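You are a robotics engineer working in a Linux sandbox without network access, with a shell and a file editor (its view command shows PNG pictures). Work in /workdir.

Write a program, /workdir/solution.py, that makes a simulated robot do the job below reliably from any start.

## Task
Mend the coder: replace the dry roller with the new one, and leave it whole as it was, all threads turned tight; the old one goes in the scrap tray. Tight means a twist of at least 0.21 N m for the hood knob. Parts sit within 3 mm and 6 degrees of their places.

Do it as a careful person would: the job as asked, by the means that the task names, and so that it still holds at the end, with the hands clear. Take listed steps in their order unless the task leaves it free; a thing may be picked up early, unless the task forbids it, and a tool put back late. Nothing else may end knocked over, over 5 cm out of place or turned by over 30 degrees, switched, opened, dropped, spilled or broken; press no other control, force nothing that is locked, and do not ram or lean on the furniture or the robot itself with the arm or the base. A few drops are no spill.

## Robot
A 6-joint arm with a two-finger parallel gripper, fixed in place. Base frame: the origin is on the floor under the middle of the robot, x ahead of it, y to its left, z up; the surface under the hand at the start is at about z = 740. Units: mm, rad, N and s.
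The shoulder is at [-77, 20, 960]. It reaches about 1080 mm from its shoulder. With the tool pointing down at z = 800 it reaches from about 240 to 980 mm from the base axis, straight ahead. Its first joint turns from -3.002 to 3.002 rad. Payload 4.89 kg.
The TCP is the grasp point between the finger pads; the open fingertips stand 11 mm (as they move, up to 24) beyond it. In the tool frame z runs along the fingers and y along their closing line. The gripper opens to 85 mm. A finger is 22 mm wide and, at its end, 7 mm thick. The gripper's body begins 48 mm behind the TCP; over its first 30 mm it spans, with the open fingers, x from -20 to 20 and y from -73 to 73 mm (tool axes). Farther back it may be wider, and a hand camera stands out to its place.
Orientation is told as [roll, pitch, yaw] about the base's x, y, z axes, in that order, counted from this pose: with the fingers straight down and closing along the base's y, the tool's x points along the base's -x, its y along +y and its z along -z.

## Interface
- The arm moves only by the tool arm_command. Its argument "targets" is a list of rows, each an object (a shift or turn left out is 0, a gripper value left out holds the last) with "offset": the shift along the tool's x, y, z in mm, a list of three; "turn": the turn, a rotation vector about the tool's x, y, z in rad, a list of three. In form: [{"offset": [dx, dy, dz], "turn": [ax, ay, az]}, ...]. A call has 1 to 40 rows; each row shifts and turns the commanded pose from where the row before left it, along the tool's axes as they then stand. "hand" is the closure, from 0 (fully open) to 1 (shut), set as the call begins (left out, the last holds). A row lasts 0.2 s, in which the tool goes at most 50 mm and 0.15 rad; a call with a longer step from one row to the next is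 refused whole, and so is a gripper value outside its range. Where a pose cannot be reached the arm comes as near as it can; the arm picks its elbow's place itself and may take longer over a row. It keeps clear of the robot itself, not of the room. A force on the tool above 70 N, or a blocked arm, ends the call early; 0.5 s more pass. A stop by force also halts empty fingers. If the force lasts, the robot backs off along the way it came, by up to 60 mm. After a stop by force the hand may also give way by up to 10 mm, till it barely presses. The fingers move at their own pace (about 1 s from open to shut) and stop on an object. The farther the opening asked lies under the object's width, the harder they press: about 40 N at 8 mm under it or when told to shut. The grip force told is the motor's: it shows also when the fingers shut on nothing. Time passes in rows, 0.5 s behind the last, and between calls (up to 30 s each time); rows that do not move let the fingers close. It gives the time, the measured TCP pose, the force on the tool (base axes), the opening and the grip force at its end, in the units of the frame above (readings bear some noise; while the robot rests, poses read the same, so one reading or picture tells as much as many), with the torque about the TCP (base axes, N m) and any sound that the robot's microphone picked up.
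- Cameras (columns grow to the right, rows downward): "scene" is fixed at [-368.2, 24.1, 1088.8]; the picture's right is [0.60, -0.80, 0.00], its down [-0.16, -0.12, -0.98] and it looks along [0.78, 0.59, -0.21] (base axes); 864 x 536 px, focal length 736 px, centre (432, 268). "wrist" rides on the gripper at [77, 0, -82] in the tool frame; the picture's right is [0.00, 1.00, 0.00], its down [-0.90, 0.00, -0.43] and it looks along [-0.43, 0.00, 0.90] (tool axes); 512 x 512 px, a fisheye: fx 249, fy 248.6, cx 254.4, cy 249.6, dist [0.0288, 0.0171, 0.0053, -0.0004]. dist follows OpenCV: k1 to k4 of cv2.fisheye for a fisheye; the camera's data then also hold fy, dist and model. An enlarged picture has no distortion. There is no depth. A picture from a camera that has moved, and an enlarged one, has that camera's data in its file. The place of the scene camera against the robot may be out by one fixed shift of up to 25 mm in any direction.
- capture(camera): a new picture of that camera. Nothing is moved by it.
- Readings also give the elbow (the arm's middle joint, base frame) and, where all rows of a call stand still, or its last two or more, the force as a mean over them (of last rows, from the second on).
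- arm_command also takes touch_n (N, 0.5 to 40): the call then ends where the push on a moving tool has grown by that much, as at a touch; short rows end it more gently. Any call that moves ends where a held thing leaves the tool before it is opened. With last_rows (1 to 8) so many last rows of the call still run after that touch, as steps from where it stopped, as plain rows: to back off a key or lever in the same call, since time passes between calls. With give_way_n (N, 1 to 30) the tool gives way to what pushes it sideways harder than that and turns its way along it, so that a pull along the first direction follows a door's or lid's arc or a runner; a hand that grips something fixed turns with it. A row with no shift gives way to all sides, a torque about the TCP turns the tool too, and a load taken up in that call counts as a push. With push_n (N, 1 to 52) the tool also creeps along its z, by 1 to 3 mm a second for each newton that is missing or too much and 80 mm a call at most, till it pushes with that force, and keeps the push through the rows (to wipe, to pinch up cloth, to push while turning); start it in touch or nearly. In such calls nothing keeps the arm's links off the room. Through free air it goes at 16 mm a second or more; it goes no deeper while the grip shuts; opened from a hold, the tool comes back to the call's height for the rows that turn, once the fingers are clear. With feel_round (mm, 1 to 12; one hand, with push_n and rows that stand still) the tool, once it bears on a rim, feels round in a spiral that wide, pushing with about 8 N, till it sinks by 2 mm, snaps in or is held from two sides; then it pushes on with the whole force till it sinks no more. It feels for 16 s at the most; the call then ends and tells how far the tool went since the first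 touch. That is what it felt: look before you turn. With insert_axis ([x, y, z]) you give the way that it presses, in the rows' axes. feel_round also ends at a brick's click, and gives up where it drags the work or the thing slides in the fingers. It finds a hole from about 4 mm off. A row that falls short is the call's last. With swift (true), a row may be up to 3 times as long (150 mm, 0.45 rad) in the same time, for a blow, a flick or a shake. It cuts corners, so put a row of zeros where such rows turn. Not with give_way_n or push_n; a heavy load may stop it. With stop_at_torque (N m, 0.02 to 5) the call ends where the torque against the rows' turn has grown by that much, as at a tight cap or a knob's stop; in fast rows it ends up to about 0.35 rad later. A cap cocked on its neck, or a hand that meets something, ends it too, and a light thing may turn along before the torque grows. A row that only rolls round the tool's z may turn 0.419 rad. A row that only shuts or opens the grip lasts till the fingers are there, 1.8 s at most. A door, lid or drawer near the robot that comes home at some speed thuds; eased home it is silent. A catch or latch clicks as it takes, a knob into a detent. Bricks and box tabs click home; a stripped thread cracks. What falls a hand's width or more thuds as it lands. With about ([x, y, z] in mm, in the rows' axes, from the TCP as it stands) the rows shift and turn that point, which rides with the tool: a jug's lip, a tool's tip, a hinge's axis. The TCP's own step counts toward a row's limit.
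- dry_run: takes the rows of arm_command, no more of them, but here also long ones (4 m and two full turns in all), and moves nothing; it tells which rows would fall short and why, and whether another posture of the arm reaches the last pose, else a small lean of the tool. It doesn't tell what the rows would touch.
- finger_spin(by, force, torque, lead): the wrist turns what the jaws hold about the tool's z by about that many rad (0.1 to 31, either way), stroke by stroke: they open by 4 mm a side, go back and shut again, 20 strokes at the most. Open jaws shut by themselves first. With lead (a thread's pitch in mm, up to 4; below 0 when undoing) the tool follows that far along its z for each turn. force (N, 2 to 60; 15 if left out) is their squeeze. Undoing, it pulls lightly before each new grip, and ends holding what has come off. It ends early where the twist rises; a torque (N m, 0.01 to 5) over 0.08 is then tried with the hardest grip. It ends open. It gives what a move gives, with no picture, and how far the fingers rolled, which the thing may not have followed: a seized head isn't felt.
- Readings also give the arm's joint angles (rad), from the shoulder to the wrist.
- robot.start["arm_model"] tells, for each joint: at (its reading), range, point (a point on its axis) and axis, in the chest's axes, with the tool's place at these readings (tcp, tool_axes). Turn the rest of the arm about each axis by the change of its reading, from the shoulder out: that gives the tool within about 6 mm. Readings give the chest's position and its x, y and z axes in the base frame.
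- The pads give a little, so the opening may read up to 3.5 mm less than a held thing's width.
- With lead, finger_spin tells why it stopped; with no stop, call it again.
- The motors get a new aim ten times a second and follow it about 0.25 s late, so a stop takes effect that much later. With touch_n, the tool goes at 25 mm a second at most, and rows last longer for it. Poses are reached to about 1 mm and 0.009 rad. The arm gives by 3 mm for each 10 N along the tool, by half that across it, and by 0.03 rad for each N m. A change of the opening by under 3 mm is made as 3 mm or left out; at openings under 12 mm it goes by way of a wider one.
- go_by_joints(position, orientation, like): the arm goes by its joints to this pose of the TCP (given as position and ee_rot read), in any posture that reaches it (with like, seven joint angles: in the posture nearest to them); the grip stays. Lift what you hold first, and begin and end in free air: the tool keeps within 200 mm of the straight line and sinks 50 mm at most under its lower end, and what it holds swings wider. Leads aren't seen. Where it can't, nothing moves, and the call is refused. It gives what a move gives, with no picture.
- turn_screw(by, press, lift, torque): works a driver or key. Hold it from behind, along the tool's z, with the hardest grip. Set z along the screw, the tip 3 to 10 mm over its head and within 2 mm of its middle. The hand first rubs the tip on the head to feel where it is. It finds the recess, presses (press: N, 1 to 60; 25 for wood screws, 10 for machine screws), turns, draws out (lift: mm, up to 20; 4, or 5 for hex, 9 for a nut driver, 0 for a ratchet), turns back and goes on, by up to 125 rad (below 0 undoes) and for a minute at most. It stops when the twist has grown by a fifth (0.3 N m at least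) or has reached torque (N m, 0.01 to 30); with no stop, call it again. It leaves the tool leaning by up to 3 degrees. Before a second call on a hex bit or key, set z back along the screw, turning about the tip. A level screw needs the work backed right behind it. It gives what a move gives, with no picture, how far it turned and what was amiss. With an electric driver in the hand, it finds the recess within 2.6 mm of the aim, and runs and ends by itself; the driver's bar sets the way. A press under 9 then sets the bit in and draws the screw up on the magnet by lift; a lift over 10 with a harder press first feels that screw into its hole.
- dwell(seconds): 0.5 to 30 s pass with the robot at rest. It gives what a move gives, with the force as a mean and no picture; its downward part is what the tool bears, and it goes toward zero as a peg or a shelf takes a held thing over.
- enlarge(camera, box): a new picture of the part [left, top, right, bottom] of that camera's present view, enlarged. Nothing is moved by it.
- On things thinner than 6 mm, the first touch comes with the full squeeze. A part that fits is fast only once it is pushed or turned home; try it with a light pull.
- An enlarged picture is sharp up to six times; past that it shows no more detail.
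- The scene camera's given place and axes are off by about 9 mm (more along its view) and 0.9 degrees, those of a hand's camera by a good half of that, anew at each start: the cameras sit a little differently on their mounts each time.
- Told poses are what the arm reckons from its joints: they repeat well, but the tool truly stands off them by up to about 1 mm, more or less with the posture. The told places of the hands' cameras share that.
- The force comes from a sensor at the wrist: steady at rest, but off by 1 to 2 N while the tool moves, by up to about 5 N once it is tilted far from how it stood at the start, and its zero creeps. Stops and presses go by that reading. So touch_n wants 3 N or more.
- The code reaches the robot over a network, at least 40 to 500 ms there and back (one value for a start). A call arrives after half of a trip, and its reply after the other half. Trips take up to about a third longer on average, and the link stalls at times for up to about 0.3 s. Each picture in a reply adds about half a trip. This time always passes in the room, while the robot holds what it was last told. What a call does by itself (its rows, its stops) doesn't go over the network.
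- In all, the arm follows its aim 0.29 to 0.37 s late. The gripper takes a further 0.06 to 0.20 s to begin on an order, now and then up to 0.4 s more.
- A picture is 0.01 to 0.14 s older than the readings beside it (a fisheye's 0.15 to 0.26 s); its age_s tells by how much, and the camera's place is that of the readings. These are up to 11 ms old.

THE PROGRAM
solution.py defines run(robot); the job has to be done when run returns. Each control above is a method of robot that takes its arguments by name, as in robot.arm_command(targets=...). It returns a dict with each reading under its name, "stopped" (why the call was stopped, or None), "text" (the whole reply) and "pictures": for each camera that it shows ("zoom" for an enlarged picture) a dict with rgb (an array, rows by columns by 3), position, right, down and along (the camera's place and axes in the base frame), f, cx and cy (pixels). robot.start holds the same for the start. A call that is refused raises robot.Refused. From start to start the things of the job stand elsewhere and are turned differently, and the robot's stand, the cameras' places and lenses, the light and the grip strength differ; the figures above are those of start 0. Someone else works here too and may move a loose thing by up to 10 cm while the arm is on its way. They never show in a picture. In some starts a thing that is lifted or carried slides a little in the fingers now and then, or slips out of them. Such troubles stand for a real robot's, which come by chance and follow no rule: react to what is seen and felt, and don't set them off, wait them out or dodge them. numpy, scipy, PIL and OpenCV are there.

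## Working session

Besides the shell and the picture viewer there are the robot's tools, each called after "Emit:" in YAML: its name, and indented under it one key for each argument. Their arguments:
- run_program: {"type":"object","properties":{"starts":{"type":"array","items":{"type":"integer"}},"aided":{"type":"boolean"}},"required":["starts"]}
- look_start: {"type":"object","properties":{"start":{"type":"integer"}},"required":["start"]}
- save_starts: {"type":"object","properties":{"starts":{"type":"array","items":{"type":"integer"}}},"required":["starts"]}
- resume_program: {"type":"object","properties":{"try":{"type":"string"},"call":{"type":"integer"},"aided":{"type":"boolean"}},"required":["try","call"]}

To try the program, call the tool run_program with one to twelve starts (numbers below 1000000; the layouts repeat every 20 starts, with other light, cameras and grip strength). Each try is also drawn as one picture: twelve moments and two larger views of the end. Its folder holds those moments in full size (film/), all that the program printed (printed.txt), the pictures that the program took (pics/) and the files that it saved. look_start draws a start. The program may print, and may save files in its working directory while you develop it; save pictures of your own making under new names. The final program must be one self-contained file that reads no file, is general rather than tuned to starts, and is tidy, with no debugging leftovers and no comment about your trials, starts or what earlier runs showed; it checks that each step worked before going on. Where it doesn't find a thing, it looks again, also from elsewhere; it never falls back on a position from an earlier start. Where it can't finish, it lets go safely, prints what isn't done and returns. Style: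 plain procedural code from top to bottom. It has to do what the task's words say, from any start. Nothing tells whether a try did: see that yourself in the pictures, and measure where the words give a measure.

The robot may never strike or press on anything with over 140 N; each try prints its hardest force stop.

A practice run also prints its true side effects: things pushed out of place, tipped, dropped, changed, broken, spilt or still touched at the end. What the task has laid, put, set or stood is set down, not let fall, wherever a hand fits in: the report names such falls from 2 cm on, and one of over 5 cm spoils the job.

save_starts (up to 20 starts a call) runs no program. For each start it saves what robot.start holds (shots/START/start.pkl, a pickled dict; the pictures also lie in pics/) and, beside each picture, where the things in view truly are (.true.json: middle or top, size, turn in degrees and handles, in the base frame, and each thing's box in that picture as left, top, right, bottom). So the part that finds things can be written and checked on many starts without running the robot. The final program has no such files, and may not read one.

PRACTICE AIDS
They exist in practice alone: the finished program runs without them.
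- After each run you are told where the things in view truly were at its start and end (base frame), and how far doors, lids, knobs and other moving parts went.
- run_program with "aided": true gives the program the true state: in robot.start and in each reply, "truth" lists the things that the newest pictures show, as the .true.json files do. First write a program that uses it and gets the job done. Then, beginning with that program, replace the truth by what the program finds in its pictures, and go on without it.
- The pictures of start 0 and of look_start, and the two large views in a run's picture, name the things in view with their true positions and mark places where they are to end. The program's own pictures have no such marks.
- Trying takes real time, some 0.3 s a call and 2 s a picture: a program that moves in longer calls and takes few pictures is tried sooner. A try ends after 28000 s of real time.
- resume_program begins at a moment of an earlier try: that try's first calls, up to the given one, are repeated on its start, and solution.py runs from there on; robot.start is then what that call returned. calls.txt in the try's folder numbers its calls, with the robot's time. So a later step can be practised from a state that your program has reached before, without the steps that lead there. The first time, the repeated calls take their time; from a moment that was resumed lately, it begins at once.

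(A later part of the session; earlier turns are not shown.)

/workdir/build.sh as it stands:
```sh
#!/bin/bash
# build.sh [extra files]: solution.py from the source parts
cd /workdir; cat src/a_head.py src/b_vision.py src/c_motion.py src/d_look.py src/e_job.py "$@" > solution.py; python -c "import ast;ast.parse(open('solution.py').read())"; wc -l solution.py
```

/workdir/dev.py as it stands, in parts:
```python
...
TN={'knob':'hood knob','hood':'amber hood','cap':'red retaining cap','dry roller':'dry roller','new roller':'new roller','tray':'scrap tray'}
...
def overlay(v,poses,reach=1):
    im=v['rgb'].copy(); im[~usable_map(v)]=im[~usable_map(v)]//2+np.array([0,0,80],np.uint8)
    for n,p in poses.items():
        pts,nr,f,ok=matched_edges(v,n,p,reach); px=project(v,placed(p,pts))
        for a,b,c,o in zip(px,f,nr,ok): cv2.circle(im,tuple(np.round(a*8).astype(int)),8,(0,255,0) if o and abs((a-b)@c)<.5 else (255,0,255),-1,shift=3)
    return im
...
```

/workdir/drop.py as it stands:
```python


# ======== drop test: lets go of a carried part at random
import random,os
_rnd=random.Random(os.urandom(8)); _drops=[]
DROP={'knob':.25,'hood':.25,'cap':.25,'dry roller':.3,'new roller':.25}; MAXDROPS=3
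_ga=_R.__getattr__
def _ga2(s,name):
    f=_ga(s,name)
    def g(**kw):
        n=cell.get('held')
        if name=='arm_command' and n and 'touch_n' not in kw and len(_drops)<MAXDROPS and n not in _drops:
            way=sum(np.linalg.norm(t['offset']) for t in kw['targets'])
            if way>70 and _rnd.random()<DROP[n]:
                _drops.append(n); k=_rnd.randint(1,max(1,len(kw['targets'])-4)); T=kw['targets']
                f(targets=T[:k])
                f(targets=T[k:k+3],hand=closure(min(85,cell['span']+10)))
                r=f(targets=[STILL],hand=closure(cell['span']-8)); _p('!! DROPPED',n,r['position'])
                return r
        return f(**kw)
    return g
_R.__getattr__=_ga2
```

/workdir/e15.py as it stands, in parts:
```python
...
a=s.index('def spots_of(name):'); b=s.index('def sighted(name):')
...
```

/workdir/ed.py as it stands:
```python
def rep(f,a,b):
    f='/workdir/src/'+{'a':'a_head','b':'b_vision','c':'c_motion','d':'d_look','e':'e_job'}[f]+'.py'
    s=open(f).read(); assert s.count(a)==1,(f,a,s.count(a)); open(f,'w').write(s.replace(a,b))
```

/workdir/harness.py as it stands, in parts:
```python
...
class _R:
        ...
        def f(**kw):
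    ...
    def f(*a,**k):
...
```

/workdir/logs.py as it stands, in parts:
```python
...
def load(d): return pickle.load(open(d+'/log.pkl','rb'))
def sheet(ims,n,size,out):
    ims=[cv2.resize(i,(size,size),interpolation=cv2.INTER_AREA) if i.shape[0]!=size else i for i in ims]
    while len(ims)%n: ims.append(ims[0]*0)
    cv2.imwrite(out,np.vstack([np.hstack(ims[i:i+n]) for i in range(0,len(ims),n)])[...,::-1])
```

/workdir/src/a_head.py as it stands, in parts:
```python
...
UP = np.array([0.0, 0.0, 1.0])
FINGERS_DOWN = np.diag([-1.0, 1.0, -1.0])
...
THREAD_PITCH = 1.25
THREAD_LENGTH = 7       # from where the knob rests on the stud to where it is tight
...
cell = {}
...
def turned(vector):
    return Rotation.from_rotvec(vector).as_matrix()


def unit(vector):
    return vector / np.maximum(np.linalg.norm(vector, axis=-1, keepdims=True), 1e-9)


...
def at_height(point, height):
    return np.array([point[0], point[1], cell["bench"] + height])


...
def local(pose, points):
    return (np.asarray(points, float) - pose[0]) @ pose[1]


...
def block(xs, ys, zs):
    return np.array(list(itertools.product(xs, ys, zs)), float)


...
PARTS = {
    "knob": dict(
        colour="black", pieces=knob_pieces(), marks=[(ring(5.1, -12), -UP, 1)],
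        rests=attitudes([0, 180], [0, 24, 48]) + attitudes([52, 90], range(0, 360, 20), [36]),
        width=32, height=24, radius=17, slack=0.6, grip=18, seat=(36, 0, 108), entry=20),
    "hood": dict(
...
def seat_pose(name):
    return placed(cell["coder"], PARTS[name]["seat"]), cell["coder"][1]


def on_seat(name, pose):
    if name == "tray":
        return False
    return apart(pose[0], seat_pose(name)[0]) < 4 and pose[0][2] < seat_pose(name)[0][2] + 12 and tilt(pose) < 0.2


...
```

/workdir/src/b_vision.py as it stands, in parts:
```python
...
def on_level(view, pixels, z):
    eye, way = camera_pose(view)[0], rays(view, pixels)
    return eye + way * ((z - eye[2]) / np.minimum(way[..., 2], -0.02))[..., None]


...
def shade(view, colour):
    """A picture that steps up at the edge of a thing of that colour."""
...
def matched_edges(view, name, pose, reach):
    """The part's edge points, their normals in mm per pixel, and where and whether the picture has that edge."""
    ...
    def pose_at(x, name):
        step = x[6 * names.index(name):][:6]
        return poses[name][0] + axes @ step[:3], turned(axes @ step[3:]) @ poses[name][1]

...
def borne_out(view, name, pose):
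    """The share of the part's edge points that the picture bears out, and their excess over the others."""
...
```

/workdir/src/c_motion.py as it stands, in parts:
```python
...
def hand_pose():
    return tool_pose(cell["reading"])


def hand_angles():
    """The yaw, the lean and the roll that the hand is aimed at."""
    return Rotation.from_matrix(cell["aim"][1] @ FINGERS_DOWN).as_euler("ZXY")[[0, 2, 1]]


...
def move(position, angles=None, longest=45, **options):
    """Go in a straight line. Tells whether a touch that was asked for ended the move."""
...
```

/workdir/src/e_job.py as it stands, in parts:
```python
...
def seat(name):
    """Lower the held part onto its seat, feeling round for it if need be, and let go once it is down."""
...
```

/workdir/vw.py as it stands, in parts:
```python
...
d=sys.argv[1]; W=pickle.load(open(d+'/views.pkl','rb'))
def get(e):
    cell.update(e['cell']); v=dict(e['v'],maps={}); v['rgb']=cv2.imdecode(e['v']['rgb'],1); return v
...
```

View /workdir/w/a.png

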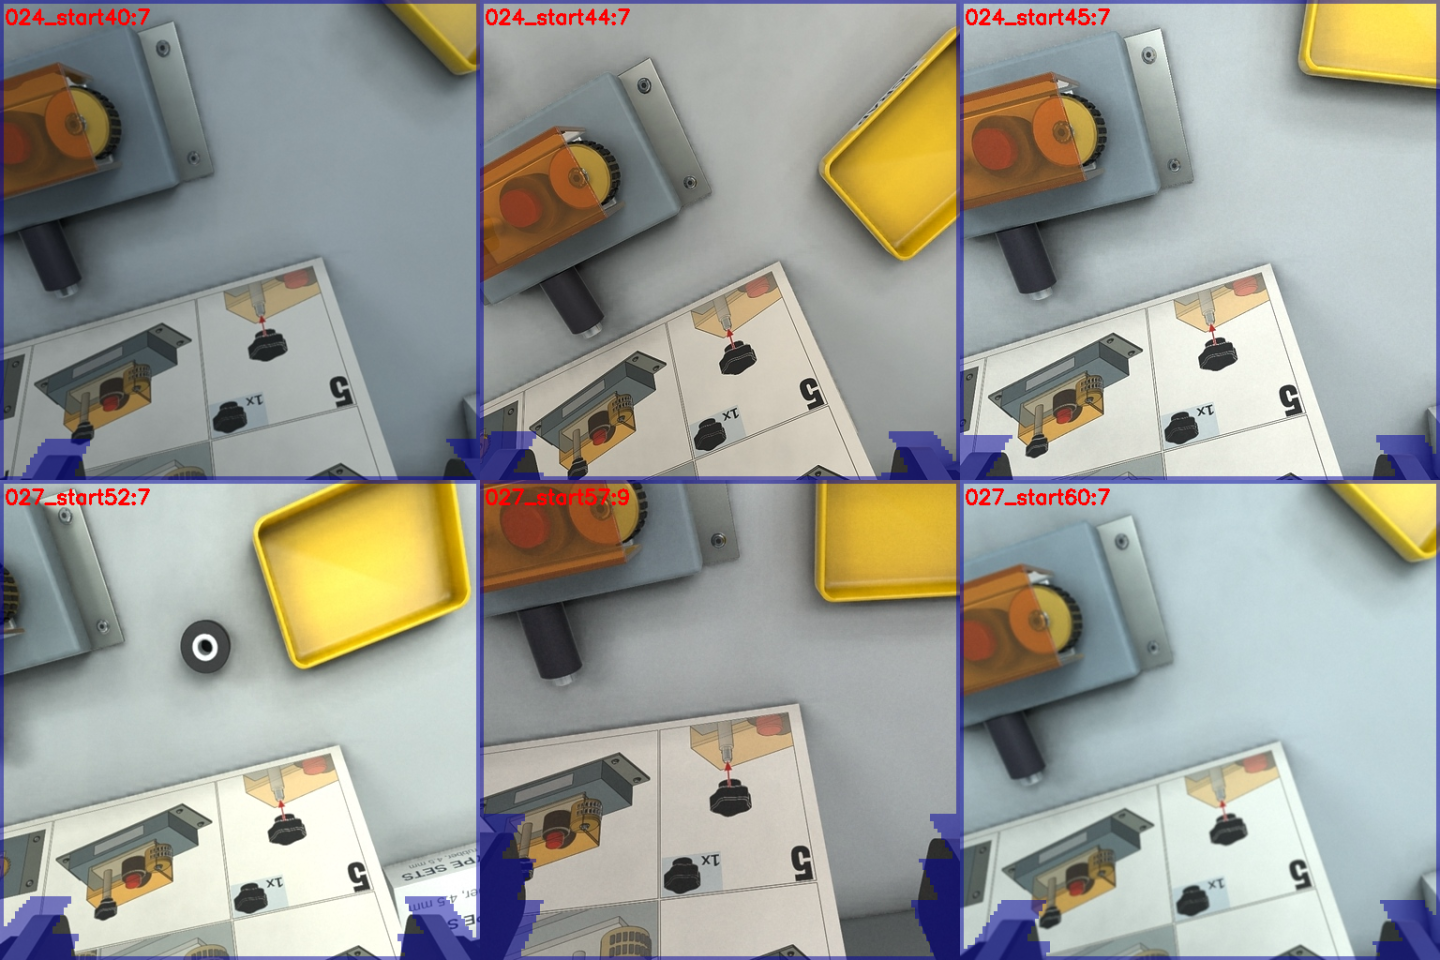

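```bash
cd /workdir; cat vw.py | head -40; cat > t36.py <<'E'
import sys,glob; A=sys.argv[1:]; sys.argv=['','runs/020_start13']
exec(open('vw.py').read().split("if __name__")[0]); exec(open('src/c_motion.py').read()); exec(open('src/d_look.py').read())
from multiprocessing import Pool
def one(d):
    out=[]
    for e in pickle.load(open(d+'/views.pkl','rb')):
        if not e['cell'].get('coder') or not e['truth']: continue
        for n,G,args,r in e['fits']:
            if r is None or e['cell']['held']==n: continue
            t=[t for t in e['truth'] if t['name']==TN[n]]
            err=np.linalg.norm(np.array(t[0]['centre'])-r[0]) if t else 999
            v=get(e); s=borne_out(v,n,r)[0]
            out.append((d[5:],e['n'],n,tuple(args[0])[2],round(s,2),round(err,1),on_seat(n,r)))
    return out
R=sum(Pool(2).map(one,sorted(glob.glob('runs/02[24578]_*'))),[])
pickle.dump(R,open('w/r36.pkl','wb'))
print(len(R))
print('false'); 
for r in R:
    if r[5]>12: print(r)
print('weak true')
for r in R:
    if r[5]<=12 and r[4]<0.76 and not r[6]: print(r)
E
time python t36.py
```

```text
exec(open('/workdir/dev.py').read())
import sys
d=sys.argv[1]; W=pickle.load(open(d+'/views.pkl','rb'))
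def get(e):
    cell.update(e['cell']); v=dict(e['v'],maps={}); v['rgb']=cv2.imdecode(e['v']['rgb'],1); return v
if __name__=='__main__':
  want=[int(a) for a in sys.argv[2:]]; ims=[]
  for e in W:
    if e['n'] not in want: continue
    v=get(e)
    if not e['fits']: ims.append(overlay(v,{})); continue
    n,G,a,r=e['fits'][-1]
    if r is None:
        reaches=[x for x in (12,8,5,3,2,1,.6) if x<=a[1]]
        P=[fit([v],{n:g},a[0],reaches,*a[2:3])[0][n] for g in G] or [None]; r=max(P,key=lambda p:borne_out(v,n,p)[0]) if G else None
    im=overlay(v,{n:r} if r else {}); cv2.putText(im,f"{e['n']} {n} {borne_out(v,n,r)[0] if r else 0:.2f} {'' if e['fits'][-1][3] else 'FAILED'}",(5,25),0,.7,(255,0,0),2); ims.append(im)
  sheet(ims,min(3,len(ims)),512,'w/a.png')multiprocessing.pool.RemoteTraceback: 
"""
Traceback (most recent call last):
  File "/workdir/t36.py", line 11, in one
    err=np.linalg.norm(np.array(t[0]['centre'])-r[0]) if t else 999
                                ~~~~^^^^^^^^^^
KeyError: 'centre'
"""

The above exception was the direct cause of the following exception:

Traceback (most recent call last):
  File "/workdir/t36.py", line 15, in <module>
    R=sum(Pool(2).map(one,sorted(glob.glob('runs/02[24578]_*'))),[])
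          ~~~~~~~~~~~^^^^^^^^^^^^^^^^^^^^^^^^^^^^^^^^^^^^^^^^^^^
KeyError: 'centre'

real	0m1.840s
user	0m3.033s
sys	0m0.323s
```

```bash
cd /workdir; sed -i "s/if t\['name'\]==TN\[n\]\]/if t['name']==TN[n] and 'centre' in t]/" t36.py; time python t36.py 2>&1 | cut -c1-120 | head -120
```

```text
2300
false
('022_start20', 303, 'hood', 0.2, np.float64(0.55), np.float64(24.1), np.False_)
('022_start31', 150, 'new roller', 0.2, np.float64(0.79), np.float64(405.1), np.False_)
('022_start31', 158, 'new roller', 8, np.float64(0.65), np.float64(267.7), np.False_)
('022_start31', 172, 'new roller', 0.2, np.float64(0.54), np.float64(263.5), np.False_)
('024_start42', 72, 'hood', 0.2, np.float64(0.25), np.float64(40.6), np.False_)
('024_start43', 72, 'hood', 8, np.float64(0.8), np.float64(17.4), np.False_)
('025_start28', 83, 'hood', 8, np.float64(0.82), np.float64(19.1), np.False_)
('027_start51', 357, 'knob', 8, np.float64(0.66), np.float64(1380.2), np.False_)
('027_start51', 388, 'knob', 0.2, np.float64(0.85), np.float64(1396.3), np.False_)
('027_start51', 431, 'knob', 0.2, np.float64(0.83), np.float64(1416.7), np.False_)
('027_start51', 449, 'knob', 8, np.float64(0.76), np.float64(1449.9), np.False_)
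('027_start51', 499, 'knob', 8, np.float64(0.7), np.float64(1457.8), np.False_)
('027_start51', 536, 'knob', 8, np.float64(0.58), np.float64(1489.6), np.False_)
('027_start51', 548, 'knob', 8, np.float64(1.0), np.float64(1500.2), np.False_)
('027_start51', 573, 'knob', 8, np.float64(0.63), np.float64(1514.8), np.False_)
('027_start51', 591, 'knob', 8, np.float64(0.65), np.float64(1403.8), np.False_)
('027_start51', 813, 'knob', 0.2, np.float64(0.79), np.float64(1414.3), np.False_)
('027_start51', 866, 'knob', 8, np.float64(0.71), np.float64(1294.6), np.False_)
('027_start51', 891, 'knob', 8, np.float64(0.65), np.float64(1350.5), np.False_)
('027_start51', 918, 'knob', 8, np.float64(0.71), np.float64(1461.2), np.False_)
('027_start51', 933, 'knob', 0.2, np.float64(0.86), np.float64(1601.7), np.False_)
('027_start51', 963, 'knob', 8, np.float64(0.67), np.float64(1178.6), np.False_)
('027_start51', 974, 'knob', 8, np.float64(0.68), np.float64(1299.6), np.False_)
('027_start51', 995, 'knob', 8, np.float64(0.79), np.float64(1449.8), np.False_)
('027_start51', 1018, 'knob', 8, np.float64(0.67), np.float64(1483.1), np.False_)
('027_start51', 1054, 'knob', 8, np.float64(0.79), np.float64(1457.4), np.False_)
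('027_start51', 1078, 'knob', 0.2, np.float64(0.69), np.float64(1349.1), np.False_)
('027_start51', 1109, 'knob', 0.2, np.float64(0.61), np.float64(1339.0), np.False_)
('027_start51', 1128, 'knob', 0.2, np.float64(0.77), np.float64(1463.8), np.False_)
('027_start51', 1142, 'knob', 0.2, np.float64(0.96), np.float64(1674.6), np.False_)
('027_start51', 1170, 'knob', 0.2, np.float64(0.87), np.float64(1448.9), np.False_)
('027_start51', 1200, 'knob', 8, np.float64(0.83), np.float64(1427.3), np.False_)
('027_start51', 1234, 'knob', 8, np.float64(0.65), np.float64(1279.7), np.False_)
('027_start51', 1249, 'knob', 8, np.float64(0.68), np.float64(1309.0), np.False_)
('027_start55', 228, 'new roller', 8, np.float64(0.76), np.float64(315.3), np.False_)
('027_start55', 238, 'new roller', 0.2, np.float64(0.51), np.float64(314.3), np.False_)
('027_start55', 243, 'new roller', 0.2, np.float64(0.55), np.float64(318.7), np.False_)
('027_start58', 252, 'tray', 8, np.float64(0.98), 999, False)
('027_start58', 381, 'tray', 8, np.float64(0.98), 999, False)
('027_start59', 500, 'knob', 0.2, np.float64(0.71), np.float64(358.8), np.False_)
('027_start59', 505, 'knob', 8, np.float64(0.67), np.float64(221.6), np.False_)
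('027_start59', 534, 'knob', 0.2, np.float64(0.85), np.float64(415.6), np.False_)
('027_start59', 545, 'knob', 0.2, np.float64(0.84), np.float64(537.6), np.False_)
('027_start59', 582, 'knob', 8, np.float64(0.71), np.float64(439.4), np.False_)
('028_start63', 75, 'hood', 8, np.float64(0.78), np.float64(13.4), np.False_)
('028_start68', 85, 'knob', 8, np.float64(0.67), np.float64(883.7), np.False_)
('028_start68', 131, 'knob', 8, np.float64(0.75), np.float64(987.7), np.False_)
('028_start68', 140, 'knob', 8, np.float64(0.65), np.float64(1000.5), np.False_)
('028_start68', 241, 'knob', 8, np.float64(0.75), np.float64(988.0), np.False_)
('028_start68', 293, 'knob', 8, np.float64(0.86), np.float64(976.4), np.False_)
('028_start68', 313, 'knob', 8, np.float64(0.71), np.float64(839.0), np.False_)
('028_start68', 336, 'knob', 8, np.float64(0.91), np.float64(993.7), np.False_)
('028_start68', 409, 'knob', 8, np.float64(0.79), np.float64(887.0), np.False_)
('028_start68', 485, 'knob', 8, np.float64(0.67), np.float64(823.8), np.False_)
('028_start68', 637, 'knob', 8, np.float64(0.77), np.float64(937.3), np.False_)
('028_start68', 643, 'knob', 8, np.float64(0.67), np.float64(890.5), np.False_)
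weak true
('022_start20', 111, 'tray', 0.2, np.float64(0.72), np.float64(3.7), False)
('022_start23', 144, 'dry roller', 0.2, np.float64(0.75), np.float64(1.3), np.False_)
('022_start28', 319, 'hood', 0.2, np.float64(0.75), np.float64(2.1), np.False_)
('022_start29', 144, 'dry roller', 0.2, np.float64(0.75), np.float64(0.8), np.False_)
('022_start31', 261, 'hood', 0.2, np.float64(0.75), np.float64(1.2), np.False_)
('022_start33', 142, 'dry roller', 0.2, np.float64(0.75), np.float64(0.3), np.False_)
('024_start36', 231, 'hood', 0.2, np.float64(0.6), np.float64(0.4), np.False_)
('024_start36', 273, 'hood', 0.2, np.float64(0.67), np.float64(0.4), np.False_)
('024_start36', 358, 'hood', 0.2, np.float64(0.73), np.float64(1.3), np.False_)
('024_start36', 411, 'hood', 0.2, np.float64(0.74), np.float64(1.0), np.False_)
('024_start36', 492, 'hood', 0.2, np.float64(0.58), np.float64(10.3), np.False_)
('024_start36', 497, 'hood', 0.2, np.float64(0.61), np.float64(9.7), np.False_)
('024_start37', 112, 'tray', 0.2, np.float64(0.75), np.float64(6.9), False)
('024_start38', 81, 'hood', 0.2, np.float64(0.57), np.float64(1.2), np.False_)
('024_start38', 83, 'hood', 0.2, np.float64(0.56), np.float64(1.2), np.False_)
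('024_start38', 85, 'hood', 0.2, np.float64(0.6), np.float64(1.4), np.False_)
('024_start39', 286, 'knob', 0.2, np.float64(0.75), np.float64(0.8), np.False_)
('024_start41', 159, 'new roller', 0.2, np.float64(0.64), np.float64(0.3), np.False_)
('024_start42', 175, 'dry roller', 0.2, np.float64(0.75), np.float64(1.0), np.False_)
('024_start44', 123, 'tray', 0.2, np.float64(0.52), np.float64(9.5), False)
('024_start44', 240, 'hood', 0.2, np.float64(0.73), np.float64(0.7), np.False_)
('024_start44', 242, 'hood', 4, np.float64(0.75), np.float64(1.8), np.False_)
('024_start46', 110, 'tray', 0.2, np.float64(0.75), np.float64(7.4), False)
('024_start46', 243, 'hood', 8, np.float64(0.63), np.float64(5.3), np.False_)
('024_start46', 262, 'hood', 0.2, np.float64(0.69), np.float64(0.8), np.False_)
('024_start46', 264, 'hood', 0.2, np.float64(0.58), np.float64(0.8), np.False_)
('024_start46', 266, 'hood', 4, np.float64(0.63), np.float64(0.5), np.False_)
('025_start28', 183, 'hood', 0.2, np.float64(0.74), np.float64(3.6), np.False_)
('025_start34', 83, 'hood', 0.2, np.float64(0.7), np.float64(3.1), np.False_)
('025_start34', 237, 'hood', 4, np.float64(0.73), np.float64(2.5), np.False_)
('025_start34', 271, 'hood', 0.2, np.float64(0.75), np.float64(1.9), np.False_)
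('025_start34', 273, 'hood', 0.2, np.float64(0.64), np.float64(2.0), np.False_)
('025_start34', 275, 'hood', 0.2, np.float64(0.51), np.float64(5.2), np.False_)
('025_start36', 153, 'hood', 0.2, np.float64(0.75), np.float64(2.6), np.False_)
('025_start38', 107, 'hood', 0.2, np.float64(0.71), np.float64(2.8), np.False_)
('025_start38', 138, 'hood', 0.2, np.float64(0.65), np.float64(1.9), np.False_)
('025_start38', 140, 'hood', 0.2, np.float64(0.56), np.float64(1.9), np.False_)
('025_start38', 142, 'hood', 0.2, np.float64(0.62), np.float64(2.1), np.False_)
('025_start38', 177, 'hood', 0.2, np.float64(0.71), np.float64(1.8), np.False_)
('025_start44', 139, 'hood', 0.2, np.float64(0.67), np.float64(2.6), np.False_)
('027_start50', 49, 'knob', 8, np.float64(0.74), np.float64(1.6), np.False_)
('027_start50', 58, 'knob', 0.2, np.float64(0.5), np.float64(2.8), np.False_)
('027_start50', 68, 'knob', 0.2, np.float64(0.52), np.float64(3.0), np.False_)
('027_start50', 73, 'knob', 0.2, np.float64(0.53), np.float64(3.1), np.False_)
('027_start50', 80, 'knob', 0.2, np.float64(0.52), np.float64(3.3), np.False_)
('027_start50', 226, 'tray', 0.2, np.float64(0.75), np.float64(5.1), False)
('027_start50', 241, 'dry roller', 0.2, np.float64(0.75), np.float64(0.9), np.False_)
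('027_start51', 188, 'dry roller', 8, np.float64(0.49), np.float64(6.7), np.False_)
('027_start52', 119, 'hood', 0.2, np.float64(0.72), np.float64(1.5), np.False_)
('027_start52', 121, 'hood', 4, np.float64(0.75), np.float64(1.2), np.False_)
('027_start52', 205, 'dry roller', 0.2, np.float64(0.75), np.float64(0.8), np.False_)
('027_start53', 182, 'dry roller', 0.2, np.float64(0.75), np.float64(0.6), np.False_)
('027_start55', 224, 'dry roller', 0.2, np.float64(0.75), np.float64(1.0), np.False_)
('027_start58', 206, 'dry roller', 0.2, np.float64(0.75), np.float64(4.1), np.False_)
('027_start58', 213, 'dry roller', 0.2, np.float64(0.75), np.float64(2.2), np.False_)
('027_start58', 227, 'dry roller', 0.2, np.float64(0.6), np.float64(2.2), np.False_)
('027_start58', 229, 'dry roller', 0.2, np.float64(0.57), np.float64(2.4), np.False_)
('027_start58', 306, 'dry roller', 0.2, np.float64(0.75), np.float64(1.7), np.False_)
('027_start58', 311, 'dry roller', 0.2, np.float64(0.58), np.float64(1.8), np.False_)
('027_start58', 326, 'dry roller', 0.2, np.float64(0.6), np.float64(1.9), np.False_)
('027_start58', 341, 'dry roller', 0.2, np.float64(0.65), np.float64(1.2), np.False_)
real	0m16.588s
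user	0m30.229s
sys	0m1.713s
```

```bash
cd /workdir; cat > t37.py <<'E'
import sys,glob; A=sys.argv[1:]; sys.argv=['','runs/020_start13']
exec(open('vw.py').read().split("if __name__")[0]); exec(open('src/c_motion.py').read()); exec(open('src/d_look.py').read())
R=[r for r in pickle.load(open('w/r36.pkl','rb')) if r[5]>100 and r[2] in('knob','new roller') and r[0] in ('028_start68','027_start59','027_start55')]
ims=[]
for r in R:
    e=[e for e in pickle.load(open('runs/'+r[0]+'/views.pkl','rb')) if e['n']==r[1]][0]; v=get(e)
    p=[f[3] for f in e['fits'] if f[3] is not None][-1]
    im=overlay(v,{r[2]:p}); cv2.putText(im,f"{r[0][-2:]}:{r[1]} {r[4]} {local(cell['coder'],p[0]).round()}",(5,30),0,.9,(255,0,0),2); ims.append(im)
sheet(ims,5,290,'w/a.png')
E
python t37.py
```

```text
(no output)
```

View /workdir/w/a.png

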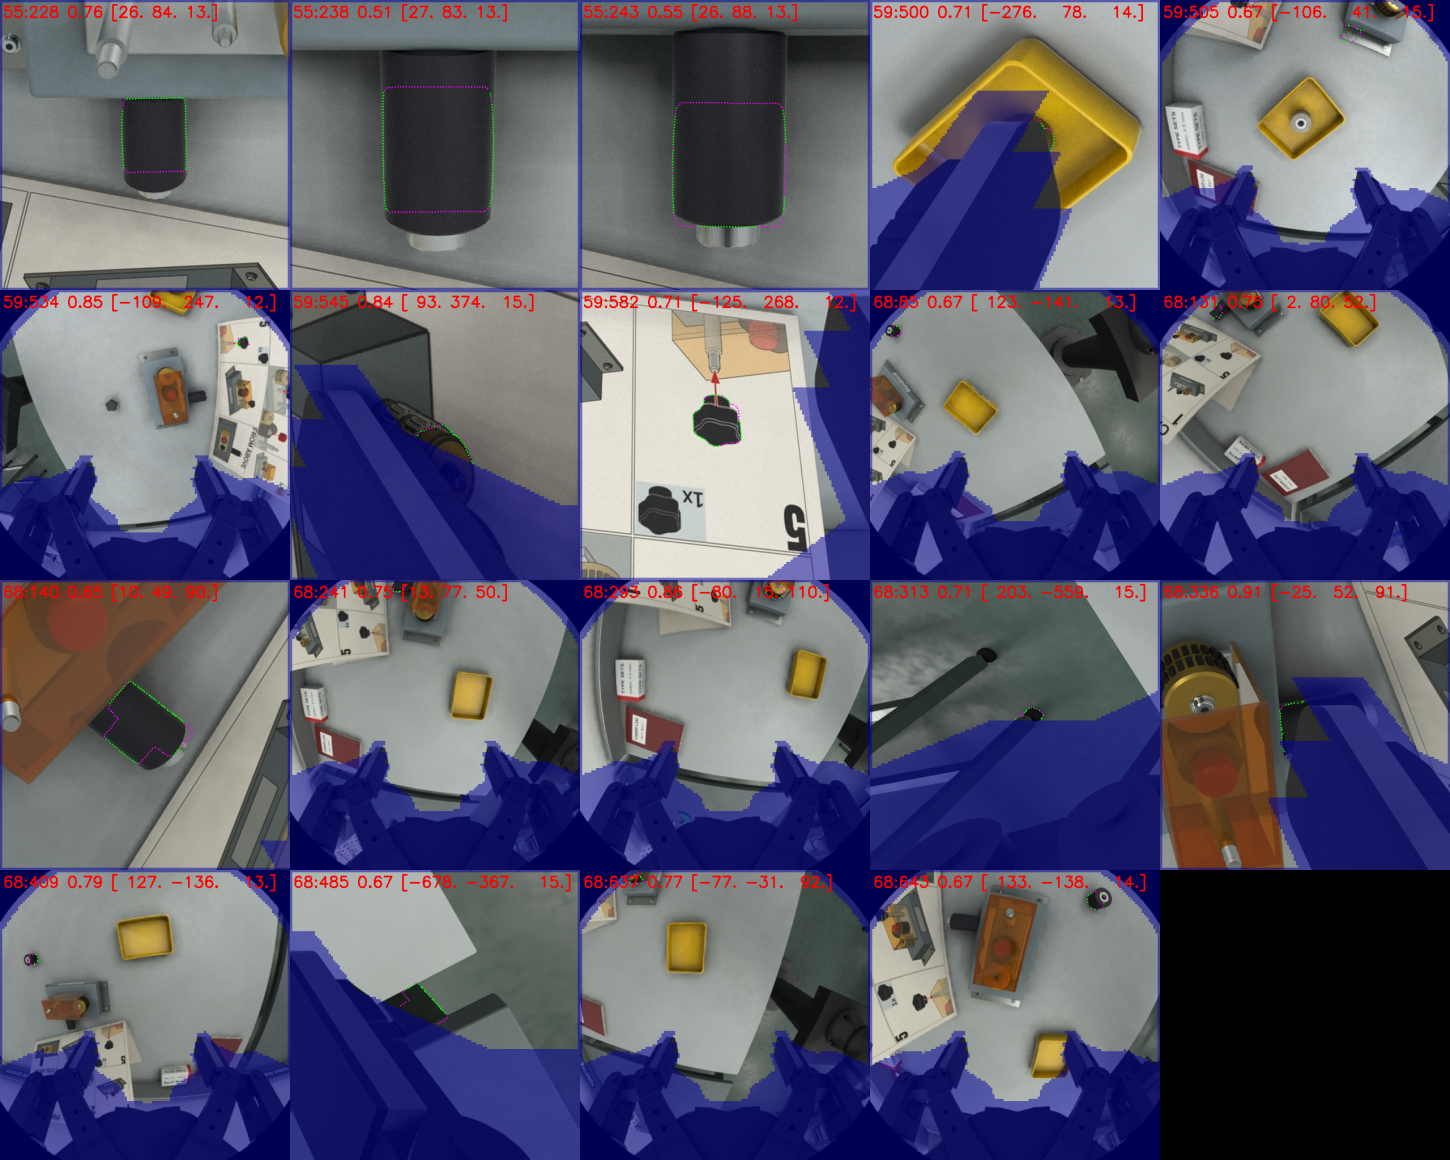

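```bash
cd /workdir; grep -v "^      \|   fit\|   hold\|   patches" runs/028_start68/log.txt | cut -c1-150 | head -50; ls runs/028_start68; grep -n "DROPPED" -A3 runs/028_start68/log.txt | cut -c1-400
```

```text
measure_coder
   felt_top -> 860.32
   coder [384.1 719.5 740.3][0.4 0.  0. ] [-1.61  0.09  0.07 -0.   -0.   -0.  ]
take_off knob
locate knob
take knob [419.6 719.7 848.3][-18.  -0.   0.]
   choose_grip -> [1.58,0]
park
lower_onto [337.   574.2  740.32] 0 -2.79
!! DROPPED knob [372.9, 637.6, 925.5]
!! lower_onto the knob slipped out of the fingers
!! park the knob slipped out of the fingers
!! take_off the knob slipped out of the fingers
take_off knob
locate knob
!! locate the knob is nowhere to be seen
!! take_off the knob is nowhere to be seen
take_off knob
locate knob
!! locate the knob is nowhere to be seen
!! take_off the knob is nowhere to be seen
take_off knob
locate knob
!! locate the knob is nowhere to be seen
!! take_off the knob is nowhere to be seen
take_off knob
locate knob
!! locate the knob is nowhere to be seen
!! take_off the knob is nowhere to be seen
take_off knob
locate knob
!! locate the knob is nowhere to be seen
!! take_off the knob is nowhere to be seen
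take_off knob
locate knob
!! locate the knob is nowhere to be seen
!! take_off the knob is nowhere to be seen
take_off knob
locate knob
!! locate the knob is nowhere to be seen
!! take_off the knob is nowhere to be seen
take_off knob
locate knob
take_off hood
locate hood
take hood [383.7 719.9 806.4][ 0.5  0.  -0. ]
   choose_grip -> [0.01,0]
park
lower_onto [645.4  620.1  740.32] 0 -0.26
take_off cap
calls.txt
film
film.png
log.txt
pics
printed.txt
solution.py
views.pkl
68:!! DROPPED knob [372.9, 637.6, 925.5]
69-!! lower_onto the knob slipped out of the fingers
70-!! park the knob slipped out of the fingers
71-!! take_off the knob slipped out of the fingers
```

```bash
cd /workdir; awk 'length>120{print FILENAME":"FNR": "$0}' src/*.py; ./build.sh; python -m pyflakes solution.py 2>&1 | head; python - <<'E'
import re,ast
s=open('/workdir/solution.py').read(); t=ast.parse(s)
names=[n.name for n in t.body if isinstance(n,ast.FunctionDef)]+[x.id for n in t.body if isinstance(n,ast.Assign) for x in n.targets if isinstance(x,ast.Name)]
print([n for n in names if len(re.findall(r'\b'+n+r'\b',s))<2])
for f in t.body:
    if isinstance(f,ast.FunctionDef):
        st={n.id for n in ast.walk(f) if isinstance(n,ast.Name) and isinstance(n.ctx,ast.Store)}|{a.arg for a in f.args.args}
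        ld={n.id for n in ast.walk(f) if isinstance(n,ast.Name) and isinstance(n.ctx,ast.Load)}
        if st-ld-{'_'}: print(f.name,st-ld)
        if st&set(names): print('shadow',f.name,st&set(names))
E
```

```text
src/a_head.py:85:     return np.array(reading["position"], float), Rotation.from_euler("xyz", reading["ee_rot"]).as_matrix() @ FINGERS_DOWN
src/a_head.py:177: TRAY_WALLS = [((-65, -59), (-50, 50), 15), ((59, 65), (-50, 50), 15), ((-65, 65), (-50, -44), 15), ((-65, 65), (44, 50), 15)]
src/b_vision.py:174:                          *[(mark, sense) for mark, facing, sense in part["marks"] if unit(eye - mark.mean(axis=0)) @ facing > 0.25])
src/b_vision.py:211:     slope = np.dstack(np.gradient(cv2.GaussianBlur(shade(view, PARTS[name]["colour"]), (0, 0), 0.7 * step))[::-1]) * step
src/b_vision.py:266:             remounted = dict(view, position=view["position"] + view["axes"] @ x[-6:-3], axes=view["axes"] @ turned(x[-3:]))
src/d_look.py:129:         guesses = [guess for x, z, swing in itertools.product(range(-10, 11, 5), range(-15, 16, 5), (0, -0.2, 0.2, -0.4, 0.4))
src/d_look.py:155:         block((-20, 20), (-73, 73), (-55,)), block((70, 100), (-15, 15), (-65,)), block((-40, 40), (0,), (-150, -240, -330))]))
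src/d_look.py:161:         block((-20, 0, 20), np.linspace(-73, 73, 15), (-48,)), block(np.linspace(30, 100, 8), np.linspace(-20, 20, 5), (-62,))]))
src/d_look.py:181:             guesses = [(on_level(view, pixel, knob[0][2] + higher) - axes @ up_to_knob, axes) for higher in (0, -6, 6, 12)]
src/d_look.py:219:     poses = {name: (at_height((near[name][0] + far[name][0]) / 2, PARTS[name]["seat"][2]), near[name][1]) for name in near}
src/e_job.py:245:     """Set a part down in the scrap tray, and see that it lies there. One that fell in is set down again if it can be."""
1236 solution.py
python3.13: No module named pyflakes
['run']
shadow spin_knob {'seat'}
```

```bash
cd /workdir; cat > e20.py <<'E'
from ed import rep
rep('a','''    return np.array(reading["position"], float), Rotation.from_euler("xyz", reading["ee_rot"]).as_matrix() @ FINGERS_DOWN
''','''    axes = Rotation.from_euler("xyz", reading["ee_rot"]).as_matrix() @ FINGERS_DOWN
    return np.array(reading["position"], float), axes
''')
rep('a','''((59, 65), (-50, 50), 15), ((-65, 65), (-50, -44), 15)''','''((59, 65), (-50, 50), 15),
              ((-65, 65), (-50, -44), 15)''')
rep('b','''    shapes, senses = zip(*[(piece, 0) for piece in part["pieces"]],
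                         *[(mark, sense) for mark, facing, sense in part["marks"] if unit(eye - mark.mean(axis=0)) @ facing > 0.25])
''','''    marks = [(mark, sense) for mark, facing, sense in part["marks"] if unit(eye - mark.mean(axis=0)) @ facing > 0.25]
    shapes, senses = zip(*[(piece, 0) for piece in part["pieces"]], *marks)
''')
rep('b','''    slope = np.dstack(np.gradient(cv2.GaussianBlur(shade(view, PARTS[name]["colour"]), (0, 0), 0.7 * step))[::-1]) * step
''','''    blurred = cv2.GaussianBlur(shade(view, PARTS[name]["colour"]), (0, 0), 0.7 * step)
    slope = np.dstack(np.gradient(blurred)[::-1]) * step
''')
rep('b','''        for view, name in itertools.product(views, names):
            remounted = dict(view, position=view["position"] + view["axes"] @ x[-6:-3], axes=view["axes"] @ turned(x[-3:]))
            edges.append((view, name, matched_edges(remounted, name, pose_at(x, name), reach)))
''','''        for view, name in itertools.product(views, names):
            remounted = dict(view, position=view["position"] + view["axes"] @ x[-6:-3],
                             axes=view["axes"] @ turned(x[-3:]))
            edges.append((view, name, matched_edges(remounted, name, pose_at(x, name), reach)))
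''')
rep('d','''        guesses = [guess for x, z, swing in itertools.product(range(-10, 11, 5), range(-15, 16, 5), (0, -0.2, 0.2, -0.4, 0.4))
''','''        slides = itertools.product(range(-10, 11, 5), range(-15, 16, 5), (0, -0.2, 0.2, -0.4, 0.4))
        guesses = [guess for x, z, swing in slides
''')
rep('d','''        block((-20, 20), (-73, 73), (-55,)), block((70, 100), (-15, 15), (-65,)), block((-40, 40), (0,), (-150, -240, -330))]))
''','''        block((-20, 20), (-73, 73), (-55,)), block((70, 100), (-15, 15), (-65,)),
        block((-40, 40), (0,), (-150, -240, -330))]))
''')
rep('d','''        block((-20, 0, 20), np.linspace(-73, 73, 15), (-48,)), block(np.linspace(30, 100, 8), np.linspace(-20, 20, 5), (-62,))]))
''','''        block((-20, 0, 20), np.linspace(-73, 73, 15), (-48,)),
        block(np.linspace(30, 100, 8), np.linspace(-20, 20, 5), (-62,))]))
''')
rep('d','''            guesses = [(on_level(view, pixel, knob[0][2] + higher) - axes @ up_to_knob, axes) for higher in (0, -6, 6, 12)]
''','''            guesses = [(on_level(view, pixel, knob[0][2] + higher) - axes @ up_to_knob, axes)
                       for higher in (0, -6, 6, 12)]
''')
rep('d','''    poses = {name: (at_height((near[name][0] + far[name][0]) / 2, PARTS[name]["seat"][2]), near[name][1]) for name in near}
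''','''    poses = {name: (at_height((near[name][0] + far[name][0]) / 2, PARTS[name]["seat"][2]), near[name][1])
             for name in near}
''')
rep('e','''    """Set a part down in the scrap tray, and see that it lies there. One that fell in is set down again if it can be."""
''','''    """Set a part down in the scrap tray and see that it lies there. One that fell in is set down anew, if it can be."""
''')
rep('e','''    seat, start = seat_pose("knob")[0], hand_pose()[0][2]
''','''    home, start = seat_pose("knob")[0] + UP * PARTS["knob"]["grip"], hand_pose()[0][2]
''')
rep('e','''        lift = np.clip(start - turns * THREAD_PITCH - seat[2] - PARTS["knob"]["grip"], 0, THREAD_LENGTH)
        move(seat + UP * (PARTS["knob"]["grip"] + lift), (hand_angles()[0], 0))
''','''        move(home + UP * np.clip(start - turns * THREAD_PITCH - home[2], 0, THREAD_LENGTH), (hand_angles()[0], 0))
''')
E
python e20.py; awk 'length>120{print FILENAME":"FNR": "$0}' src/*.py; ./build.sh harness.py; cat lg.sh
```

```text
1307 solution.py
#!/bin/bash
sed 's/truth.*//' $1/log.txt | grep -v "enlarge\|capture" | awk '/arm_command/ && !/TOUCH|heard|feel|stopped|left/ {next} {print}' | cut -c1-${2:-220}
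```

Emit:
run_program:
  starts: [80,90]
  aided: true

```text
start 80: the program ran to its end; ended at 792 s after 290 calls; force stops 0; side effects: none; picture: runs/029_start80/film.png
truly, at the start (base frame, mm): new roller middle [535.0, 526.0, 756.0], turned 106.0 degrees; amber hood middle [384.0, 620.0, 806.0], turned 0.0 degrees; hood knob middle [420.0, 620.0, 848.0], turned 0.0 degrees; scrap tray top [65.0, 576.0, 744.0], turned 38.0 degrees
truly, at the end (base frame, mm): amber hood middle [384.0, 620.0, 806.0], turned 0.0 degrees; hood knob middle [420.0, 620.0, 848.0], turned 24.0 degrees; dry roller middle [67.0, 575.0, 760.0], turned 129.0 degrees; scrap tray top [65.0, 576.0, 744.0], turned 38.0 degrees; leaflet middle [410.0, 856.0, 873.0], turned 2.0 degrees; scrap tray middle [65.0, 576.0, 755.0], turned 38.0 degrees
The coder is mended.

start 90: the program ran to its end; ended at 861 s after 311 calls; force stops 0; side effects: none; picture: runs/029_start90/film.png
truly, at the start (base frame, mm): new roller middle [765.0, -112.0, 756.0], turned -52.0 degrees; amber hood middle [670.0, 166.0, 806.0], turned -90.0 degrees; hood knob middle [670.0, 130.0, 848.0], turned -90.0 degrees; scrap tray top [679.0, 477.0, 744.0], turned -67.0 degrees; leaflet middle [911.0, 207.0, 873.0], turned -99.0 degrees
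truly, at the end (base frame, mm): amber hood middle [670.0, 166.0, 806.0], turned -90.0 degrees; hood knob middle [670.0, 130.0, 848.0], turned 6.0 degrees; dry roller middle [677.0, 476.0, 760.0], turned 23.0 degrees; scrap tray top [679.0, 477.0, 744.0], turned -67.0 degrees; leaflet middle [911.0, 207.0, 873.0], turned -99.0 degrees; scrap tray middle [679.0, 477.0, 755.0], turned -67.0 degrees
Trying again: the hood does not lie as it did.
The coder is mended.
```

```bash
cd /workdir; grep -n '!!' -B14 runs/029_start90/log.txt | head -40 | cut -c1-330; grep -n "finger_spin" runs/029_start80/log.txt | cut -c1-420
```

```text
316-      214 enlarge [161, 124, 338, 300] truth [('new rolle', [670.0, 172.0, 798.0], -165.0, 0), ('amber hoo', [579.0, -60.0, 770.0], -90.0, 0), ('red retai', [670.0, 172.0, 822.0], -104.0, 0), ('hood knob', [531.0, 170.0, 752.0], 44.0, 0), ('dry rolle', [677.0, 476.0, 760.0], 23.0, 0)]
317-   fit 214 hood 1 from [578.4 -59.7 770.1][-90.1  -0.    0. ] -> [578.5 -60.  770.2][-90.3  -0.   -0. ] 1.00 0.0s
318-take hood [578.5 -60.  770.2][-90.3  -0.   -0. ]
319-      215 capture  truth [('new rolle', [670.0, 172.0, 798.0], -165.0, 0), ('amber hoo', [579.0, -60.0, 770.0], -90.0, 0), ('red retai', [670.0, 172.0, 822.0], -104.0, 0), ('hood knob', [531.0, 170.0, 752.0], 44.0, 0), ('dry rolle', [677.0, 476.0, 760.0], 23.0, 0)]
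320-   choose_grip -> [1.57,0,0.00]
321-      217 arm_command {'hand': 0.06} t 533.5 [578.4, -59.6, 924.6] [0.002, -0.002, 1.565] F [-0.35, -0.31, 0.13] T [0.06, -0.07, 0.0] w 80.0 j7 -1.939 
322-      218 arm_command {'touch_n': 4} t 537.7 [579.0, -59.5, 852.2] [0.002, -0.002, 1.564] F [-0.3, -0.11, 0.14] T [0.04, -0.06, 0.0] w 80.0 j7 -1.939 
323-      219 enlarge [129, 118, 372, 361] truth [('new rolle', [670.0, 172.0, 798.0], -165.0, 0), ('amber hoo', [579.0, -60.0, 770.0], -90.0, 0), ('red retai', [670.0, 172.0, 822.0], -104.0, 0), ('hood knob', [531.0, 170.0, 752.0], 44.0, 0), ('dry rolle', [677.0, 476.0, 760.0], 23.0, 0)]
324-   fit 219 hood 1 from [578.5 -60.  770.2][-90.3  -0.   -0. ] -> [578.4 -59.6 770.2][-90.3  -0.   -0. ] 1.00 0.0s
325-      220 arm_command {'touch_n': 4} t 541.0 [578.6, -59.5, 816.9] [0.002, -0.002, 1.564] F [-0.81, -0.29, 0.44] T [0.06, -0.14, 0.01] w 80.0 j7 -1.939 
326-      221 capture  truth [('new rolle', [670.0, 172.0, 798.0], -165.0, 0), ('amber hoo', [630.0, -96.0, 770.0], -95.0, 0), ('hood knob', [531.0, 170.0, 752.0], 44.0, 0)]
327-   fit 221 hood 1 from [578.4 -59.6 770.2][-90.3  -0.   -0. ] -> None  0.0s
328-   fit 221 hood 1 from [578.4 -59.6 770.2][-90.3  -0.   -0. ] -> None  0.0s
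329-   fit 221 hood 1 from [578.4 -59.6 770.2][-90.3  -0.   -0. ] -> None  0.0s
330:!! take the hood does not lie as it did
331:!! put_on the hood does not lie as it did
56:      41 finger_spin {'by': -25, 'force': 20, 'lead': -1.25} t 122.2 [419.5, 620.6, 869.3] [0.0, 0.002, -2.791] F [0.03, 0.16, 0.0] T [-0.01, -0.01, -0.01] w 48.4 j7 -2.634 ['fingers rolled: -14.486', 'strokes: 6']
58:      43 finger_spin {'by': -25, 'force': 20, 'lead': -1.25} t 188.3 [419.5, 620.5, 871.6] [0.007, 0.002, -2.801] F [0.47, -0.03, 0.62] T [0.02, 0.06, 0.01] w 48.4 j7 -2.621 ['fingers rolled: -12.566', 'strokes: 5']
60:      45 finger_spin {'by': -25, 'force': 20, 'lead': -1.25} t 252.1 [419.2, 621.0, 880.6] [0.009, -0.007, -2.802] F [0.0, 0.5, 0.5] T [-0.05, 0.01, 0.0] w 32.4 j7 -2.621 ['fingers rolled: -12.566', 'strokes: 5', 'stopped: it has come off its thread and is still held']
399:      276 finger_spin {'by': 25, 'force': 20, 'lead': 1.25, 'torque': 0.35} t 673.3 [419.7, 620.2, 871.1] [-0.014, 0.0, -1.742] F [-0.37, -0.12, 1.42] T [0.06, -0.02, 0.01] w 48.4 j7 2.594 ['fingers rolled: 19.024', 'strokes: 7']
401:      278 finger_spin {'by': 25, 'force': 20, 'lead': 1.25, 'torque': 0.35} t 740.6 [419.9, 620.4, 869.3] [-0.012, -0.009, -1.742] F [-0.35, 0.09, 1.05] T [-0.03, -0.06, -0.01] w 48.0 j7 2.597 ['fingers rolled: 15.708', 'strokes: 6']
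403:      280 finger_spin {'by': 25, 'force': 20, 'lead': 1.25, 'torque': 0.35} t 778.1 [419.5, 620.8, 865.8] [-0.004, -0.005, 0.703] F [0.06, -0.2, 0.6] T [0.02, -0.02, 0.0] w 48.4 j7 0.155 ['fingers rolled: 3.526', 'strokes: 4', 'stopped: the twist at the wrist rose to the torque asked for']
```

View /workdir/runs/029_start90/film.png

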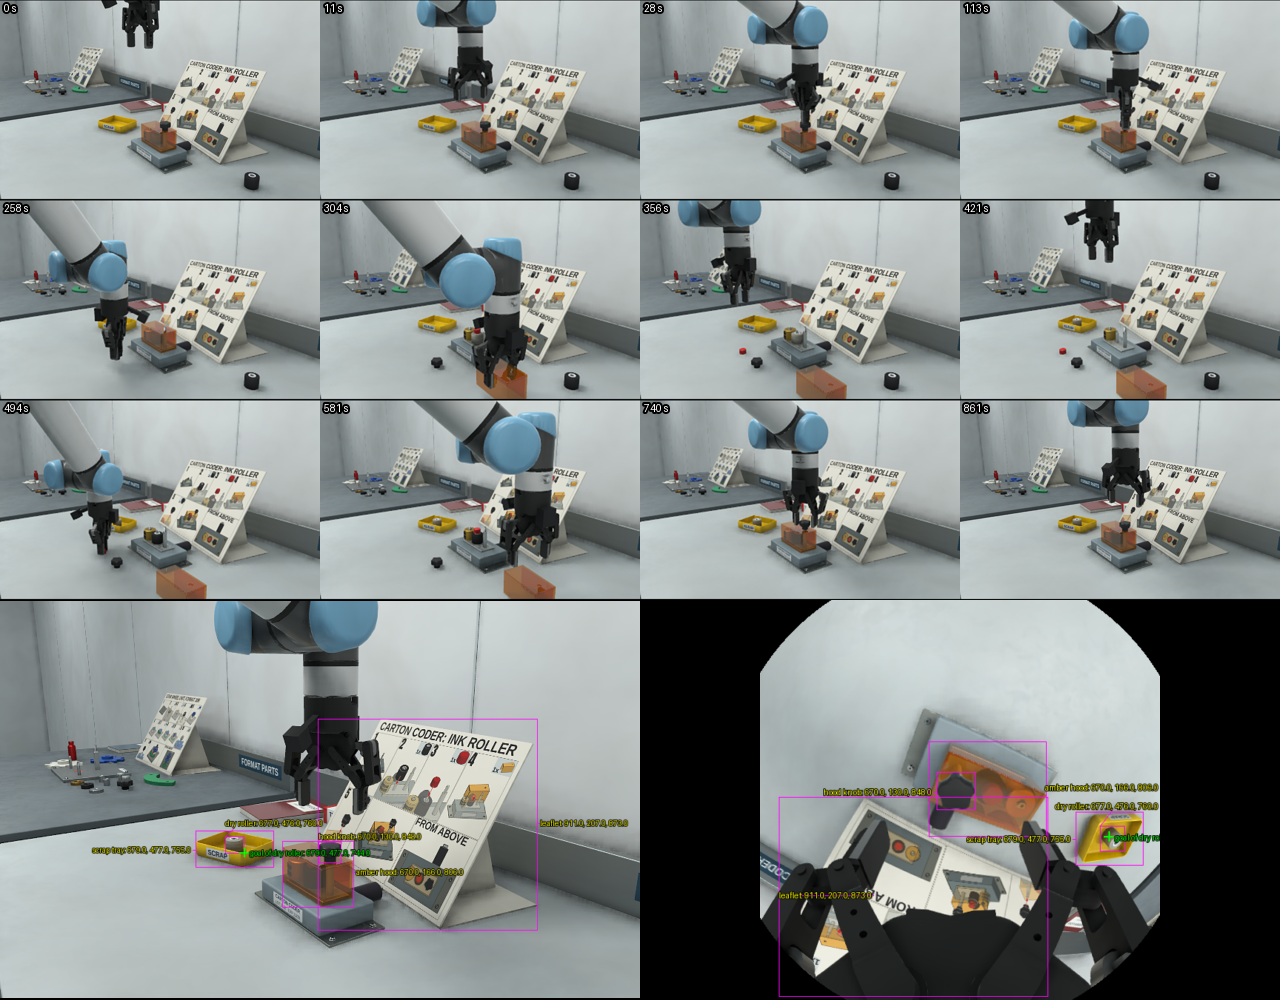

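```bash
cd /workdir; ./build.sh harness.py drop.py
```

```text
1329 solution.py
```

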